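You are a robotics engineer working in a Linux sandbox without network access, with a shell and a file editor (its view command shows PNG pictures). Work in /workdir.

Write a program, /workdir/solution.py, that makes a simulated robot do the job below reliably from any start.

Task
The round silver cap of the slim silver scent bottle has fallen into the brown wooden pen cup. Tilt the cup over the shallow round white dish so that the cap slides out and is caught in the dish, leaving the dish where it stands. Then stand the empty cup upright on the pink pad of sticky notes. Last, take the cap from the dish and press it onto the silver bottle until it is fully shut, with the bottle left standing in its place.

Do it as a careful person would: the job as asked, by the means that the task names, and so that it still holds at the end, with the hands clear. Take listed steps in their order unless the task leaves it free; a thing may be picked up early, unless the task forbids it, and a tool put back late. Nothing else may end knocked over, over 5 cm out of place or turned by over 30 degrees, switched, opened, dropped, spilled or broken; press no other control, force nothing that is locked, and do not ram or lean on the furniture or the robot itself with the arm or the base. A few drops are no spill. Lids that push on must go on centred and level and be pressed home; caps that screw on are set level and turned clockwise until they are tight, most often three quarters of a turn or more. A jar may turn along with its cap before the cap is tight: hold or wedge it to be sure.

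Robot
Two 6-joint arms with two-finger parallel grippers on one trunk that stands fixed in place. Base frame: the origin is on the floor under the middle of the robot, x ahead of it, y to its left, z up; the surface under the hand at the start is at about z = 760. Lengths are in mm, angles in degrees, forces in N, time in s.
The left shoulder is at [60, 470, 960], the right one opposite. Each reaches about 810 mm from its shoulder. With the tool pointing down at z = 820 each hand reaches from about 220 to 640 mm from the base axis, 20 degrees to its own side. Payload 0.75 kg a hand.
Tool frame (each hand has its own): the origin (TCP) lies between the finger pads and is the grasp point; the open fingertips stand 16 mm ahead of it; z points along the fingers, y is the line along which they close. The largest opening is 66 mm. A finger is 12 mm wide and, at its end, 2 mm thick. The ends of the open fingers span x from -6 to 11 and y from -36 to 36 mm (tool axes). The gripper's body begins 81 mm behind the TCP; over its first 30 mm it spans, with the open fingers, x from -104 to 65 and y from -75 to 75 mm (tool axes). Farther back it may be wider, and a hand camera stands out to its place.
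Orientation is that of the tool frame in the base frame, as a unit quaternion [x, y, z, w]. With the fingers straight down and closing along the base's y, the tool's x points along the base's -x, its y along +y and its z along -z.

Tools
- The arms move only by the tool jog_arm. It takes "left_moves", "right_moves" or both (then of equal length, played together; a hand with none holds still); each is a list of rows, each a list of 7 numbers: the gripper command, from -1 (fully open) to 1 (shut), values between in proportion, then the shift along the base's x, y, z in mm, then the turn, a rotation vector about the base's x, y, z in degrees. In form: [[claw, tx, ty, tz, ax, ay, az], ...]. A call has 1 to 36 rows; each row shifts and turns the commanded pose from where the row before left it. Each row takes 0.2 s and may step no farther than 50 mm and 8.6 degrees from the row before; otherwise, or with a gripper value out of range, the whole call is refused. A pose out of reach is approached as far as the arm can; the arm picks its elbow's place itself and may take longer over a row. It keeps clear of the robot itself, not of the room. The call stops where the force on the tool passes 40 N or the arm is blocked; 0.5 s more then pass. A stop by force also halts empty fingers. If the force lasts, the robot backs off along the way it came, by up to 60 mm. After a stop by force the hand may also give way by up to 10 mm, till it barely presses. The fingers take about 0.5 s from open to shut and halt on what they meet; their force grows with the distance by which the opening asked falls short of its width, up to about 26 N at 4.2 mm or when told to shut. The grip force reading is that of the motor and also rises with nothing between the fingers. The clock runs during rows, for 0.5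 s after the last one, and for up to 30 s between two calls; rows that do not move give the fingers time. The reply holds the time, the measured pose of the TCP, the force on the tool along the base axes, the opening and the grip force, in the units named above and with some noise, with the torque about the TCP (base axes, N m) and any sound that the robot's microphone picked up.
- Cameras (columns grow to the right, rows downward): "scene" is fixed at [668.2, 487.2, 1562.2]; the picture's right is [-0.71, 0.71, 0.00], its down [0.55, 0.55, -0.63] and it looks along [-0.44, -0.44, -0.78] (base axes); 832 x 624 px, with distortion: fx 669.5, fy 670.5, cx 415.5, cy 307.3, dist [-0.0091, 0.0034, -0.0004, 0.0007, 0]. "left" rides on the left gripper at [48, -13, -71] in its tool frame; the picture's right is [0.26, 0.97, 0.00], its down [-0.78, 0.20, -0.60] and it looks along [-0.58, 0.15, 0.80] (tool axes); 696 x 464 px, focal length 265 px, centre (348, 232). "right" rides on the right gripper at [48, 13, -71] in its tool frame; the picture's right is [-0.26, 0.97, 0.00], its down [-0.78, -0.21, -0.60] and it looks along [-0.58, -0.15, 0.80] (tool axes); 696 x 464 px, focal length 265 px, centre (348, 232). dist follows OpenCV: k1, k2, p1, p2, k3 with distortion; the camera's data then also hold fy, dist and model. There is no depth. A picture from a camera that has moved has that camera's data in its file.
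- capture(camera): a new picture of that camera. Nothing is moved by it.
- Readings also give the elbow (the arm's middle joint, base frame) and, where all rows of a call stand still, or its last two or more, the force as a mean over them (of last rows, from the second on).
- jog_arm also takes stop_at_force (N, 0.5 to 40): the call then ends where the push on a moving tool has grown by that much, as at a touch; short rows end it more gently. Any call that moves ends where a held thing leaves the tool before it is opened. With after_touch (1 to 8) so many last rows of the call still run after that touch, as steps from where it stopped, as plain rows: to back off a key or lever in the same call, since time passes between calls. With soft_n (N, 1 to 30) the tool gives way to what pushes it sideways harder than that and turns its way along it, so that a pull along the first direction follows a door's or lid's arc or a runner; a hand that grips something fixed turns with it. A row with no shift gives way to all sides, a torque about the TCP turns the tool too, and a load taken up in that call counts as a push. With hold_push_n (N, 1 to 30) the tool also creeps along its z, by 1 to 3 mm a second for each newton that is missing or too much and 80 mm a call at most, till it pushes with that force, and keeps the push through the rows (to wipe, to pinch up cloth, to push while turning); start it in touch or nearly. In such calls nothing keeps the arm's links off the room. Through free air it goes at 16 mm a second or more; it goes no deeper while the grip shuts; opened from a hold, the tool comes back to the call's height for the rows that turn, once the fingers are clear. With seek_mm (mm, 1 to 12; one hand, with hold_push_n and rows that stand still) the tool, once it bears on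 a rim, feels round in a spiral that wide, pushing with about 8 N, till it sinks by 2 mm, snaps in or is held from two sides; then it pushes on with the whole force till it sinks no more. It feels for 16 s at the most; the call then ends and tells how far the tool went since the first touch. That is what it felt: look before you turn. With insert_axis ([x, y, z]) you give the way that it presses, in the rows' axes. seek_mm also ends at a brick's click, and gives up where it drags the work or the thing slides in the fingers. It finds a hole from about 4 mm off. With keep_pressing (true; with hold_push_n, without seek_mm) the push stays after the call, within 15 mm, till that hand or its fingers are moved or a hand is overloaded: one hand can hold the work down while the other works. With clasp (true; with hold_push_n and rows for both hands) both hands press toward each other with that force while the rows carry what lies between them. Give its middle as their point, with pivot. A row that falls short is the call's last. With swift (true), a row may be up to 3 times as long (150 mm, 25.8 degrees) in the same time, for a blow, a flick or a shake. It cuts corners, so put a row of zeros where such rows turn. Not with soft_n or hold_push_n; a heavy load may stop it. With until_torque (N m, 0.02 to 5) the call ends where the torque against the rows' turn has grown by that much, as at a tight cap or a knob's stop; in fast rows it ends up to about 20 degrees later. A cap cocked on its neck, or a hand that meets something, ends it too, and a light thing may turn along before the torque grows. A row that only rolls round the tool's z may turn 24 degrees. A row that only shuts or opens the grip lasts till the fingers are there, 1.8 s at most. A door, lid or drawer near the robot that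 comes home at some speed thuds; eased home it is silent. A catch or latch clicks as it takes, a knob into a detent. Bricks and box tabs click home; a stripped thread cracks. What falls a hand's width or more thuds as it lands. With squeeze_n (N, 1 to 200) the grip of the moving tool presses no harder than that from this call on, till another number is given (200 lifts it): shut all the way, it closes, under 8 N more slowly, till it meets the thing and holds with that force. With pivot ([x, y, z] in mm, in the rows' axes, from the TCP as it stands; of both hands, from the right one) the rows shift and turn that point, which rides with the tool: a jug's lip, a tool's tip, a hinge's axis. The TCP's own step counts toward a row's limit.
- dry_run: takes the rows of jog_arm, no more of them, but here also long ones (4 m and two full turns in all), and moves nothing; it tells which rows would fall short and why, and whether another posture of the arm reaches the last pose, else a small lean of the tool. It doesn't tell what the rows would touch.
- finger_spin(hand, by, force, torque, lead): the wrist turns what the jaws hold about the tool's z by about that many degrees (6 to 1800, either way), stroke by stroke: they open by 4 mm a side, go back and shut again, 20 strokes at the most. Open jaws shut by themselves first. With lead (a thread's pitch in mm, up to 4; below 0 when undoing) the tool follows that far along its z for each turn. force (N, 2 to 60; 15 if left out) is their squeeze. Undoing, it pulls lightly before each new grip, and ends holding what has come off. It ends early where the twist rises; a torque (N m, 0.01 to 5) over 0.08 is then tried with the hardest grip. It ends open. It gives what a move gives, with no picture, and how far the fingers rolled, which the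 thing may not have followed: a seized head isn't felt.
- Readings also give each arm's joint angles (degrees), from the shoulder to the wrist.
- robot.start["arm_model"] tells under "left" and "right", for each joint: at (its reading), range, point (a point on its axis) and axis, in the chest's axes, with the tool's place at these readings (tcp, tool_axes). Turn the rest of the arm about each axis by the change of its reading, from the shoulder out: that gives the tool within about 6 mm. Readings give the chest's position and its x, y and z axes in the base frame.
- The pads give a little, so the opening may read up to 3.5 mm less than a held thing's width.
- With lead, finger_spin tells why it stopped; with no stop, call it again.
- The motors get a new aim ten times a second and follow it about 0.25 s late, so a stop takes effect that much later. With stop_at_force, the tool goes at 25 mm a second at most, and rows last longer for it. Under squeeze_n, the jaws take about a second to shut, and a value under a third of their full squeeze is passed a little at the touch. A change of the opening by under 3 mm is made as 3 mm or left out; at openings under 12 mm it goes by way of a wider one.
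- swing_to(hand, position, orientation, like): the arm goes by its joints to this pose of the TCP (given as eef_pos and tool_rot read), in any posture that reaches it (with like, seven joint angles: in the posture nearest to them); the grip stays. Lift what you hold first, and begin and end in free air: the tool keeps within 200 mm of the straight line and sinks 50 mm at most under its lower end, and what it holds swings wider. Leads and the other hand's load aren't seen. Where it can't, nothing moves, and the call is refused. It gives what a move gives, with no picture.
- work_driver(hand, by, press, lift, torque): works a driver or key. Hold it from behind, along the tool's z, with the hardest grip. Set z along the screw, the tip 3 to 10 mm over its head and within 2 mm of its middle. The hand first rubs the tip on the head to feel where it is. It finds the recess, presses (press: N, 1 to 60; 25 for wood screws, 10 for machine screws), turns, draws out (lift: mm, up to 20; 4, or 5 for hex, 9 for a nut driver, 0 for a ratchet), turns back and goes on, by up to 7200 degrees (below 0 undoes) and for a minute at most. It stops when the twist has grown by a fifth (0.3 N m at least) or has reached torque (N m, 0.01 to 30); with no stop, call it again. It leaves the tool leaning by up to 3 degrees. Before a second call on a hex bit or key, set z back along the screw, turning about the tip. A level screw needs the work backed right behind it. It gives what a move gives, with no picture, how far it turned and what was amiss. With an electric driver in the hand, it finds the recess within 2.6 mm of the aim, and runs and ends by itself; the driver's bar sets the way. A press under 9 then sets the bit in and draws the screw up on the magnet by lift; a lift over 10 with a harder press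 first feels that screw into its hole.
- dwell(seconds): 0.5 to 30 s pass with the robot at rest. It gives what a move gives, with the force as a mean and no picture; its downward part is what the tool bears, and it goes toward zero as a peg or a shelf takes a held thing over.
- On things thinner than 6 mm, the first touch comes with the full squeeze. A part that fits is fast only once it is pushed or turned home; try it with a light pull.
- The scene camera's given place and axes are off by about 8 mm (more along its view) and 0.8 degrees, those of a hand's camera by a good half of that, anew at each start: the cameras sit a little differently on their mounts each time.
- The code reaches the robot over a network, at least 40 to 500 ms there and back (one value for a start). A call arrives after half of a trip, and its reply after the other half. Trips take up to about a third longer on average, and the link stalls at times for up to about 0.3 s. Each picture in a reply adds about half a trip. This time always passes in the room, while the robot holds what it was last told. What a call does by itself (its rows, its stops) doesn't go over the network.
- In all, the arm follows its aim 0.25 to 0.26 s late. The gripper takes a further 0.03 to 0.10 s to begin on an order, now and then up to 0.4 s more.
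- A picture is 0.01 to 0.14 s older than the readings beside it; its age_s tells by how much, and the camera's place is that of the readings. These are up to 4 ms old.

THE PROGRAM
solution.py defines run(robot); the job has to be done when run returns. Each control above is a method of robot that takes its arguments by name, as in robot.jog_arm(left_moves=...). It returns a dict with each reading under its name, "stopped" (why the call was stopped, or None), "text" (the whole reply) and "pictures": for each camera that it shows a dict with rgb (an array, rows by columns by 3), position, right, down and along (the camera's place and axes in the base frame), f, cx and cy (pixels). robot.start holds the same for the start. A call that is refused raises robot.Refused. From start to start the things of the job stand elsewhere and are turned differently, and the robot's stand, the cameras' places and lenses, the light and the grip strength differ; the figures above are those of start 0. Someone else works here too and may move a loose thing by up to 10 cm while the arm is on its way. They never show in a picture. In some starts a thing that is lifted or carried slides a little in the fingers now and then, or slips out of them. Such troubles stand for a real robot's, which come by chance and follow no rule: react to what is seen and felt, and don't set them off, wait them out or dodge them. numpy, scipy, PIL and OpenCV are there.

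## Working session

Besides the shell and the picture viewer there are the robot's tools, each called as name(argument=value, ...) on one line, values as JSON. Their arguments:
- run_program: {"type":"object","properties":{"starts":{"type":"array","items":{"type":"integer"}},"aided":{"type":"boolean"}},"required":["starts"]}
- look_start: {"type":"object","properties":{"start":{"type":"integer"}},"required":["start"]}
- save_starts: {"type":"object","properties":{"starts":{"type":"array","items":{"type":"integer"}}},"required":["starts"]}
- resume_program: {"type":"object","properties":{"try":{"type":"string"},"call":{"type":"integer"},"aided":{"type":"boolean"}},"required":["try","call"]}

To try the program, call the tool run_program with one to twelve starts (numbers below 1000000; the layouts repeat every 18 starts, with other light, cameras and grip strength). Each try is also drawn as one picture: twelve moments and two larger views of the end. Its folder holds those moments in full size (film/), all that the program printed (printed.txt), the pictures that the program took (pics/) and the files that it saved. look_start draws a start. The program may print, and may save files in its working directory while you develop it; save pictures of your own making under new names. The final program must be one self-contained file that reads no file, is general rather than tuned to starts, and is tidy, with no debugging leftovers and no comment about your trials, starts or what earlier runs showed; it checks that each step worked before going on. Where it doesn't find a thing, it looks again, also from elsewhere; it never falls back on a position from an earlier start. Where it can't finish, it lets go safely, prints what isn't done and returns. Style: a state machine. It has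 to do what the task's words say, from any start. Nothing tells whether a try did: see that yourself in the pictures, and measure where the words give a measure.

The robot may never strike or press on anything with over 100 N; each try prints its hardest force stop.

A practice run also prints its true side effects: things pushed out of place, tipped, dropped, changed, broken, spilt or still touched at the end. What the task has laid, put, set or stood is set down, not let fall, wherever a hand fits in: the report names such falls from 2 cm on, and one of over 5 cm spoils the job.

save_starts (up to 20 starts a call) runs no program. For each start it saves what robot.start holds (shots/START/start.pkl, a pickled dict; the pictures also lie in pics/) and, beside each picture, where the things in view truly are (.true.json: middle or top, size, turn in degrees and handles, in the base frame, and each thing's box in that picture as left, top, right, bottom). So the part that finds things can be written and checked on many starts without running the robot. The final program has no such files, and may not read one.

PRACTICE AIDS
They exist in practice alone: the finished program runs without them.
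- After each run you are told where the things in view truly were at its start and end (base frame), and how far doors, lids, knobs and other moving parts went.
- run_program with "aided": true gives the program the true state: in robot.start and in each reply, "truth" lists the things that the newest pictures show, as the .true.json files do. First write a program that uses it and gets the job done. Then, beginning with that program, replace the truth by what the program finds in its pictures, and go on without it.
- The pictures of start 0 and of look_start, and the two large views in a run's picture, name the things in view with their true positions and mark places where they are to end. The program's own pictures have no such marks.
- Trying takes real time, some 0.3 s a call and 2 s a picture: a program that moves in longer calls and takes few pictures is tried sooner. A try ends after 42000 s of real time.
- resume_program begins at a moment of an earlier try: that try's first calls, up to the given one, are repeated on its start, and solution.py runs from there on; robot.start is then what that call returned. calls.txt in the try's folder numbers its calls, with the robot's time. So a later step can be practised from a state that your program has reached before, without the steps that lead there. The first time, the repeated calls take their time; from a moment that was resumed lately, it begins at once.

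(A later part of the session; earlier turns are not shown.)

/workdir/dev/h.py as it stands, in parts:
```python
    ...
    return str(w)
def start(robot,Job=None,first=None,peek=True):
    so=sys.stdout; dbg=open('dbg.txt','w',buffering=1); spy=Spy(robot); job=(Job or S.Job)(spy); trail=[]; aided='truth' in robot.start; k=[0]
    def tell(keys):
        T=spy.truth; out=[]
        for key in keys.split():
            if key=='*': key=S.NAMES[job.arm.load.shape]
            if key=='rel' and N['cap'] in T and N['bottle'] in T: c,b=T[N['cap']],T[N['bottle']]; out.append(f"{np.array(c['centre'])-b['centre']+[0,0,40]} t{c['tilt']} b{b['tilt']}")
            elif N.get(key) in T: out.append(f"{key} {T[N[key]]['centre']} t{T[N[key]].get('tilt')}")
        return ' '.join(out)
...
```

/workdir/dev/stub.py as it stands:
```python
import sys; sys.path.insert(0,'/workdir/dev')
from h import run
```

run_program(starts=[300,301,302,303,304,305,306,307,308,309,310,311])

```text
start 300: the program ran to its end; ended at 295 s after 159 calls; force stops 0; side effects: none; picture: runs/049_start300/film.png
truly, at the start (base frame, mm): wooden pen cup middle [433.0, 176.0, 812.0], turned 36.0 degrees; trinket dish middle [447.0, 10.0, 772.0], turned -36.0 degrees; sticky notes middle [460.0, 312.0, 765.0], turned -97.0 degrees; silver scent bottle middle [464.0, -138.0, 819.0], turned 41.0 degrees; silver bottle cap middle [433.0, 176.0, 787.0], turned 36.0 degrees
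truly, at the end (base frame, mm): wooden pen cup middle [463.0, 315.0, 822.0], turned 114.0 degrees; trinket dish middle [447.0, 10.0, 772.0], turned -36.0 degrees; sticky notes middle [460.0, 312.0, 765.0], turned -97.0 degrees; silver scent bottle middle [464.0, -138.0, 819.0], turned 40.0 degrees; teaspoon middle [540.0, -370.0, 767.0], turned -78.0 degrees; silver bottle cap middle [464.0, -138.0, 886.0], turned 105.0 degrees; power bank middle [565.0, 525.0, 771.0], turned 108.0 degrees; mobile phone middle [575.0, 425.0, 765.0], turned 76.0 degrees
truly, parts that move: dial turns from 0 (shut) to 355 (open) degrees: 0 at the start, 0 to 0 on the way, 0 at the end; kettle switch turns from 0 (shut) to 14 (open) degrees: 0 at the start, 0 to 0 on the way, 0 at the end
Done: tilting the cap out of the cup into the dish
Done: standing the cup on the pad
Done: pressing the cap home on the bottle

start 301: the program ran to its end; ended at 312 s after 154 calls; force stops 0; side effects: none; picture: runs/049_start301/film.png
truly, at the start (base frame, mm): wooden pen cup middle [418.0, 260.0, 812.0], turned 153.0 degrees; trinket dish middle [347.0, 86.0, 772.0], turned 92.0 degrees; sticky notes middle [411.0, 409.0, 765.0], turned 82.0 degrees; silver scent bottle middle [457.0, -38.0, 819.0], turned -30.0 degrees; mobile phone middle [525.0, 525.0, 765.0], turned 76.0 degrees; mug middle [595.0, -230.0, 807.0], turned -80.0 degrees
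truly, at the end (base frame, mm): wooden pen cup middle [410.0, 415.0, 822.0], turned 172.0 degrees; trinket dish middle [347.0, 86.0, 772.0], turned 92.0 degrees; sticky notes middle [411.0, 409.0, 765.0], turned 82.0 degrees; silver scent bottle middle [460.0, -32.0, 819.0], turned -39.0 degrees; spray bottle trigger middle [664.0, -524.0, 985.0], turned to -0.0 degrees (shut 0.0, open 20.0); mobile phone middle [525.0, 525.0, 765.0], turned 76.0 degrees; sponge middle [540.0, -560.0, 776.0]; power bank middle [515.0, 625.0, 771.0], turned 108.0 degrees; teaspoon middle [490.0, -270.0, 767.0], turned -78.0 degrees
truly, parts that move: spray bottle trigger turns from 0 (shut) to 20 (open) degrees: -0 at the start, -0 to -0 on the way, -0 at the end; dial turns from 0 (shut) to 355 (open) degrees: 0 at the start, 0 to 0 on the way, 0 at the end; iron heat dial turns from 0 (shut) to 270 (open) degrees: 0 at the start, 0 to 0 on the way, 0 at the end; kettle switch turns from 0 (shut) to 14 (open) degrees: 0 at the start, 0 to 0 on the way, 0 at the end; kettle lid turns from 0 (shut) to 82 (open) degrees: -0 at the start, -0 to -0 on the way, -0 at the end
Done: tilting the cap out of the cup into the dish
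Done: standing the cup on the pad
Done: pressing the cap home on the bottle

start 302: the program ran to its end; ended at 310 s after 161 calls; force stops 0; side effects: none; picture: runs/049_start302/film.png
truly, at the start (base frame, mm): wooden pen cup middle [487.0, 248.0, 812.0], turned 91.0 degrees; trinket dish middle [471.0, 95.0, 772.0], turned 118.0 degrees; sticky notes middle [380.0, 324.0, 765.0], turned 115.0 degrees; silver scent bottle middle [424.0, -116.0, 819.0], turned -115.0 degrees; mug middle [645.0, -230.0, 807.0], turned -80.0 degrees; teaspoon middle [540.0, -270.0, 767.0], turned -78.0 degrees; mug middle [715.0, -130.0, 807.0], turned -125.0 degrees
truly, at the end (base frame, mm): wooden pen cup middle [386.0, 318.0, 822.0], turned 48.0 degrees; trinket dish middle [471.0, 95.0, 772.0], turned 117.0 degrees; sticky notes middle [380.0, 324.0, 765.0], turned 115.0 degrees; silver scent bottle middle [424.0, -116.0, 819.0], turned -115.0 degrees; silver bottle cap middle [424.0, -116.0, 886.0], turned -75.0 degrees; spray bottle trigger middle [714.0, -524.0, 985.0], turned to -0.0 degrees (shut 0.0, open 20.0); teaspoon middle [540.0, -270.0, 767.0], turned -78.0 degrees; lid middle [720.0, -410.0, 970.0], turned -90.0 degrees
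truly, parts that move: dial turns from 0 (shut) to 355 (open) degrees: 0 at the start, 0 to 0 on the way, 0 at the end; kettle switch turns from 0 (shut) to 14 (open) degrees: 0 at the start, 0 to 0 on the way, 0 at the end; iron heat dial turns from 0 (shut) to 270 (open) degrees: 0 at the start, 0 to 0 on the way, 0 at the end; spray bottle trigger turns from 0 (shut) to 20 (open) degrees: -0 at the start, -0 to -0 on the way, -0 at the end
Done: tilting the cap out of the cup into the dish
Done: standing the cup on the pad
Done: pressing the cap home on the bottle

start 303: the program ran to its end; ended at 560 s after 248 calls; force stops 0; side effects: none; picture: runs/049_start303/film.png
truly, at the start (base frame, mm): wooden pen cup middle [443.0, 166.0, 812.0], turned 102.0 degrees; trinket dish middle [468.0, 6.0, 772.0], turned -1.0 degrees; sticky notes middle [396.0, 339.0, 765.0], turned -74.0 degrees; silver scent bottle middle [404.0, -95.0, 819.0], turned 124.0 degrees
truly, at the end (base frame, mm): wooden pen cup middle [400.0, 336.0, 822.0], turned 116.0 degrees; trinket dish middle [470.0, 4.0, 772.0], turned -1.0 degrees; sticky notes middle [396.0, 339.0, 765.0], turned -74.0 degrees; silver scent bottle middle [404.0, -95.0, 819.0], turned 124.0 degrees; teaspoon middle [540.0, -370.0, 767.0], turned -78.0 degrees; power bank middle [565.0, 525.0, 771.0], turned 108.0 degrees; mobile phone middle [575.0, 425.0, 765.0], turned 76.0 degrees; silver bottle cap middle [404.0, -95.0, 886.0], turned 71.0 degrees
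truly, parts that move: dial turns from 0 (shut) to 355 (open) degrees: 0 at the start, 0 to 0 on the way, 0 at the end; kettle lid turns from 0 (shut) to 82 (open) degrees: -0 at the start, -0 to -0 on the way, -0 at the end; kettle switch turns from 0 (shut) to 14 (open) degrees: 0 at the start, 0 to 0 on the way, 0 at the end; spray bottle trigger turns from 0 (shut) to 20 (open) degrees: -0 at the start, -0 to -0 on the way, -0 at the end
Done: tilting the cap out of the cup into the dish
Done: standing the cup on the pad
Done: pressing the cap home on the bottle

start 304: the program ran to its end; ended at 914 s after 328 calls; force stops 0; side effects: none; picture: runs/049_start304/film.png
truly, at the start (base frame, mm): wooden pen cup middle [341.0, 176.0, 812.0], turned -26.0 degrees; trinket dish middle [355.0, 47.0, 772.0], turned -10.0 degrees; sticky notes middle [302.0, 380.0, 765.0], turned 169.0 degrees; silver scent bottle middle [420.0, -135.0, 819.0], turned 121.0 degrees; silver bottle cap middle [341.0, 176.0, 787.0], turned -26.0 degrees; mug middle [595.0, -280.0, 807.0], turned -80.0 degrees; mug middle [665.0, -180.0, 807.0], turned -125.0 degrees; teaspoon middle [490.0, -320.0, 767.0], turned -78.0 degrees
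truly, at the end (base frame, mm): wooden pen cup middle [306.0, 370.0, 822.0], turned -25.0 degrees; trinket dish middle [355.0, 47.0, 772.0], turned -10.0 degrees; sticky notes middle [302.0, 380.0, 765.0], turned 169.0 degrees; silver scent bottle middle [419.0, -135.0, 819.0], turned 121.0 degrees; mobile phone middle [525.0, 475.0, 765.0], turned 76.0 degrees; lid middle [670.0, -460.0, 970.0], turned -90.0 degrees; spray bottle trigger middle [664.0, -574.0, 985.0], turned to -0.0 degrees (shut 0.0, open 20.0); teaspoon middle [490.0, -320.0, 767.0], turned -78.0 degrees; sponge middle [540.0, -610.0, 776.0]
truly, parts that move: spray bottle trigger turns from 0 (shut) to 20 (open) degrees: -0 at the start, -0 to -0 on the way, -0 at the end; dial turns from 0 (shut) to 355 (open) degrees: 0 at the start, 0 to 0 on the way, 0 at the end; iron heat dial turns from 0 (shut) to 270 (open) degrees: 0 at the start, 0 to 0 on the way, 0 at the end; kettle switch turns from 0 (shut) to 14 (open) degrees: 0 at the start, 0 to 0 on the way, 0 at the end; kettle lid turns from 0 (shut) to 82 (open) degrees: -0 at the start, -0 to -0 on the way, -0 at the end
Setback in press_cap: the cap is not on the bottle.
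Setback in search_table: the cap is not made out in the dish.
Setback in search_table: the cap is not made out in the dish.
Setback in search_table: the cap is not made out in the dish.
Setback in search_table: the cap is not made out in the dish.
Setback in search_table: the cap is nowhere to be seen.
Setback in search_table: the cap is nowhere to be seen.
Setback in search_table: the cap is nowhere to be seen.
Setback in search_table: the cap is nowhere to be seen.
Setback in search_table: the cap is nowhere to be seen.
Setback in search_table: the cap is not made out in the dish.
Setback in search_table: the cap is nowhere to be seen.
Giving up: find_cap has been tried too often.
Done: tilting the cap out of the cup into the dish
Done: standing the cup on the pad
Not done: pressing the cap home on the bottle

start 305: the program ran to its end; ended at 381 s after 236 calls; force stops 0; side effects: none; picture: runs/049_start305/film.png
truly, at the start (base frame, mm): wooden pen cup middle [397.0, 133.0, 812.0], turned -86.0 degrees; trinket dish middle [472.0, -9.0, 772.0], turned -108.0 degrees; sticky notes middle [457.0, 238.0, 765.0], turned -90.0 degrees; silver scent bottle middle [420.0, -122.0, 819.0], turned 130.0 degrees; silver bottle cap middle [397.0, 133.0, 787.0], turned -86.0 degrees
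truly, at the end (base frame, mm): wooden pen cup middle [464.0, 233.0, 822.0], turned -34.0 degrees; trinket dish middle [471.0, -14.0, 772.0], turned -113.0 degrees; sticky notes middle [457.0, 238.0, 765.0], turned -90.0 degrees; silver scent bottle middle [420.0, -122.0, 819.0], turned 131.0 degrees; teaspoon middle [540.0, -370.0, 767.0], turned -78.0 degrees; silver bottle cap middle [420.0, -122.0, 886.0], turned 71.0 degrees; power bank middle [565.0, 525.0, 771.0], turned 108.0 degrees; mobile phone middle [575.0, 425.0, 765.0], turned 76.0 degrees; lid middle [720.0, -510.0, 970.0], turned -90.0 degrees
truly, parts that move: dial turns from 0 (shut) to 355 (open) degrees: 0 at the start, 0 to 0 on the way, 0 at the end; kettle switch turns from 0 (shut) to 14 (open) degrees: 0 at the start, 0 to 0 on the way, 0 at the end; iron heat dial turns from 0 (shut) to 270 (open) degrees: 0 at the start, 0 to 0 on the way, 0 at the end; spray bottle trigger turns from 0 (shut) to 20 (open) degrees: -0 at the start, -0 to -0 on the way, -0 at the end; desk fan vanes turns from 0 (shut) to 180 (open) degrees: 0 at the start, 0 to 0 on the way, 0 at the end; kettle lid turns from 0 (shut) to 82 (open) degrees: -0 at the start, -0 to -0 on the way, -0 at the end; desk fan speed dial turns from 0 (shut) to 120 (open) degrees: 0 at the start, 0 to 0 on the way, 0 at the end
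Done: tilting the cap out of the cup into the dish
Done: standing the cup on the pad
Done: pressing the cap home on the bottle

start 306: the program ran to its end; ended at 313 s after 193 calls; force stops 0; side effects: none; picture: runs/049_start306/film.png
truly, at the start (base frame, mm): wooden pen cup middle [451.0, 201.0, 812.0], turned -167.0 degrees; trinket dish middle [405.0, 81.0, 772.0], turned 174.0 degrees; sticky notes middle [421.0, 358.0, 765.0], turned 78.0 degrees; silver scent bottle middle [357.0, -24.0, 819.0], turned -131.0 degrees; mobile phone middle [525.0, 475.0, 765.0], turned 76.0 degrees; mug middle [595.0, -280.0, 807.0], turned -80.0 degrees; mug middle [665.0, -180.0, 807.0], turned -125.0 degrees; creased handkerchief middle [668.0, 147.0, 777.0], its own corners [[526.0, 285.0, 778.0], [528.0, 26.0, 780.0], [793.0, 20.0, 777.0], [791.0, 279.0, 781.0]], 100% lying open; power bank middle [515.0, 575.0, 771.0], turned 108.0 degrees; table ironing board middle [665.0, 150.0, 768.0], turned -90.0 degrees; teaspoon middle [490.0, -320.0, 767.0], turned -78.0 degrees
truly, at the end (base frame, mm): wooden pen cup middle [423.0, 356.0, 822.0], turned -91.0 degrees; trinket dish middle [405.0, 81.0, 772.0], turned 174.0 degrees; sticky notes middle [421.0, 358.0, 765.0], turned 78.0 degrees; silver scent bottle middle [357.0, -24.0, 819.0], turned -131.0 degrees; teaspoon middle [490.0, -320.0, 767.0], turned -78.0 degrees; lid middle [670.0, -460.0, 970.0], turned -90.0 degrees; spray bottle trigger middle [664.0, -574.0, 985.0], turned to -0.0 degrees (shut 0.0, open 20.0); mobile phone middle [525.0, 475.0, 765.0], turned 76.0 degrees; power bank middle [515.0, 575.0, 771.0], turned 108.0 degrees; sponge middle [540.0, -610.0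, 776.0]; water bottle middle [670.0, -460.0, 866.0], turned -90.0 degrees
truly, parts that move: kitchen scale tare button slides from 0 (shut) to 2 (open) mm: -0 at the start, -0 to -0 on the way, -0 at the end; dial turns from 0 (shut) to 355 (open) degrees: 0 at the start, 0 to 0 on the way, 0 at the end; spray bottle trigger turns from 0 (shut) to 20 (open) degrees: -0 at the start, -0 to -0 on the way, -0 at the end
Done: tilting the cap out of the cup into the dish
Done: standing the cup on the pad
Done: pressing the cap home on the bottle

start 307: the program ran to its end; ended at 350 s after 184 calls; force stops 0; side effects: none; picture: runs/049_start307/film.png
truly, at the start (base frame, mm): wooden pen cup middle [376.0, 305.0, 812.0], turned 68.0 degrees; trinket dish middle [344.0, 154.0, 772.0], turned 90.0 degrees; sticky notes middle [368.0, 562.0, 765.0], turned 72.0 degrees; silver scent bottle middle [363.0, -66.0, 819.0], turned -52.0 degrees; spray bottle trigger middle [664.0, -474.0, 985.0], turned to -0.0 degrees (shut 0.0, open 20.0); sponge middle [540.0, -510.0, 776.0]; lid middle [670.0, -360.0, 970.0], turned -90.0 degrees; spray bottle middle [670.0, -510.0, 895.0], turned -80.0 degrees; water bottle middle [670.0, -360.0, 866.0], turned -90.0 degrees; silver bottle cap middle [376.0, 305.0, 787.0], turned 68.0 degrees; teaspoon middle [490.0, -220.0, 767.0], turned -78.0 degrees; lid middle [705.0, -250.0, 913.0], turned 35.0 degrees; mug middle [595.0, -180.0, 807.0], turned -80.0 degrees; desk fan vanes middle [825.0, -431.0, 1025.0], turned to 0.0 degrees (shut 0.0, open 180.0); coffee jar middle [705.0, -250.0, 841.0], turned 35.0 degrees
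truly, at the end (base frame, mm): wooden pen cup middle [367.0, 569.0, 822.0], turned -88.0 degrees; trinket dish middle [344.0, 154.0, 772.0], turned 91.0 degrees; sticky notes middle [368.0, 562.0, 765.0], turned 72.0 degrees; silver scent bottle middle [362.0, -66.0, 819.0], turned -52.0 degrees; spray bottle trigger middle [664.0, -474.0, 985.0], turned to -0.0 degrees (shut 0.0, open 20.0); sponge middle [540.0, -510.0, 776.0]; mobile phone middle [525.0, 575.0, 765.0], turned 76.0 degrees; lid middle [670.0, -360.0, 970.0], turned -90.0 degrees; power bank middle [515.0, 675.0, 771.0], turned 108.0 degrees; teaspoon middle [490.0, -220.0, 767.0], turned -78.0 degrees
truly, parts that move: spray bottle trigger turns from 0 (shut) to 20 (open) degrees: -0 at the start, -0 to -0 on the way, -0 at the end; desk fan vanes turns from 0 (shut) to 180 (open) degrees: 0 at the start, 0 to 0 on the way, 0 at the end; iron heat dial turns from 0 (shut) to 270 (open) degrees: 0 at the start, 0 to 0 on the way, 0 at the end; dial turns from 0 (shut) to 355 (open) degrees: 0 at the start, 0 to 0 on the way, 0 at the end; kettle switch turns from 0 (shut) to 14 (open) degrees: 0 at the start, 0 to 0 on the way, 0 at the end; desk fan speed dial turns from 0 (shut) to 120 (open) degrees: 0 at the start, 0 to 0 on the way, 0 at the end
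Done: tilting the cap out of the cup into the dish
Done: standing the cup on the pad
Done: pressing the cap home on the bottle

start 308: the program ran to its end; ended at 378 s after 208 calls; force stops 0; side effects: none; picture: runs/049_start308/film.png
truly, at the start (base frame, mm): wooden pen cup middle [422.0, 152.0, 812.0], turned -168.0 degrees; trinket dish middle [495.0, 41.0, 772.0], turned -1.0 degrees; sticky notes middle [561.0, 240.0, 765.0], turned 5.0 degrees; silver scent bottle middle [429.0, -139.0, 819.0], turned -4.0 degrees; silver bottle cap middle [422.0, 152.0, 787.0], turned -168.0 degrees
truly, at the end (base frame, mm): wooden pen cup middle [563.0, 237.0, 822.0], turned -115.0 degrees; trinket dish middle [495.0, 42.0, 772.0], turned 0.0 degrees; sticky notes middle [561.0, 240.0, 765.0], turned 5.0 degrees; silver scent bottle middle [429.0, -139.0, 819.0], turned -4.0 degrees; silver bottle cap middle [429.0, -139.0, 886.0], turned 9.0 degrees; teaspoon middle [590.0, -420.0, 767.0], turned -78.0 degrees
truly, parts that move: dial turns from 0 (shut) to 355 (open) degrees: 0 at the start, 0 to 0 on the way, 0 at the end
Done: tilting the cap out of the cup into the dish
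Done: standing the cup on the pad
Done: pressing the cap home on the bottle

start 309: the program ran to its end; ended at 335 s after 177 calls; force stops 0; side effects: none; picture: runs/049_start309/film.png
truly, at the start (base frame, mm): wooden pen cup middle [423.0, 146.0, 812.0], turned -29.0 degrees; trinket dish middle [466.0, -8.0, 772.0], turned 115.0 degrees; sticky notes middle [443.0, 295.0, 765.0], turned -97.0 degrees; silver scent bottle middle [471.0, -178.0, 819.0], turned -50.0 degrees; silver bottle cap middle [423.0, 146.0, 787.0], turned -29.0 degrees; mobile phone middle [625.0, 375.0, 765.0], turned 76.0 degrees
truly, at the end (base frame, mm): wooden pen cup middle [446.0, 290.0, 822.0], turned 49.0 degrees; trinket dish middle [466.0, -8.0, 772.0], turned 115.0 degrees; sticky notes middle [443.0, 295.0, 765.0], turned -97.0 degrees; silver scent bottle middle [471.0, -179.0, 819.0], turned -50.0 degrees; silver bottle cap middle [471.0, -179.0, 886.0], turned 68.0 degrees; teaspoon middle [590.0, -420.0, 767.0], turned -78.0 degrees
truly, parts that move: dial turns from 0 (shut) to 355 (open) degrees: 0 at the start, 0 to 0 on the way, 0 at the end
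Done: tilting the cap out of the cup into the dish
Done: standing the cup on the pad
Done: pressing the cap home on the bottle

start 310: the program ran to its end; ended at 283 s after 162 calls; force stops 0; side effects: none; picture: runs/049_start310/film.png
truly, at the start (base frame, mm): wooden pen cup middle [456.0, 66.0, 812.0], turned 24.0 degrees; trinket dish middle [384.0, -84.0, 772.0], turned 162.0 degrees; sticky notes middle [361.0, 178.0, 765.0], turned 98.0 degrees; silver scent bottle middle [524.0, -176.0, 819.0], turned 146.0 degrees; silver bottle cap middle [456.0, 66.0, 787.0], turned 24.0 degrees; mobile phone middle [575.0, 325.0, 765.0], turned 76.0 degrees
truly, at the end (base frame, mm): wooden pen cup middle [364.0, 174.0, 822.0], turned 0.0 degrees; trinket dish middle [384.0, -82.0, 772.0], turned 159.0 degrees; sticky notes middle [361.0, 178.0, 765.0], turned 98.0 degrees; silver scent bottle middle [534.0, -176.0, 819.0], turned 89.0 degrees; teaspoon middle [540.0, -470.0, 767.0], turned -78.0 degrees; silver bottle cap middle [534.0, -176.0, 886.0], turned 98.0 degrees
truly, parts that move: dial turns from 0 (shut) to 355 (open) degrees: 0 at the start, 0 to 0 on the way, 0 at the end; kettle switch turns from 0 (shut) to 14 (open) degrees: 0 at the start, 0 to 0 on the way, 0 at the end; kettle lid turns from 0 (shut) to 82 (open) degrees: -0 at the start, -0 to -0 on the way, -0 at the end
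Done: tilting the cap out of the cup into the dish
Done: standing the cup on the pad
Done: pressing the cap home on the bottle

start 311: the program ran to its end; ended at 360 s after 177 calls; force stops 0; side effects: none; picture: runs/049_start311/film.png
truly, at the start (base frame, mm): wooden pen cup middle [479.0, 24.0, 812.0], turned -53.0 degrees; trinket dish middle [406.0, -117.0, 772.0], turned -71.0 degrees; sticky notes middle [458.0, 144.0, 765.0], turned -135.0 degrees; silver scent bottle middle [514.0, -184.0, 819.0], turned -45.0 degrees; mobile phone middle [625.0, 275.0, 765.0], turned 76.0 degrees
truly, at the end (base frame, mm): wooden pen cup middle [455.0, 141.0, 822.0], turned -37.0 degrees; trinket dish middle [406.0, -117.0, 772.0], turned -71.0 degrees; sticky notes middle [458.0, 144.0, 765.0], turned -135.0 degrees; silver scent bottle middle [514.0, -184.0, 819.0], turned -46.0 degrees; silver bottle cap middle [514.0, -184.0, 886.0], turned -133.0 degrees
truly, parts that move: dial turns from 0 (shut) to 355 (open) degrees: 0 at the start, 0 to 0 on the way, 0 at the end; kettle lid turns from 0 (shut) to 82 (open) degrees: -0 at the start, -0 to -0 on the way, -0 at the end
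Setback in reach_bottle: the right arm fell short of its aim.
Done: tilting the cap out of the cup into the dish
Done: standing the cup on the pad
Done: pressing the cap home on the bottle
```

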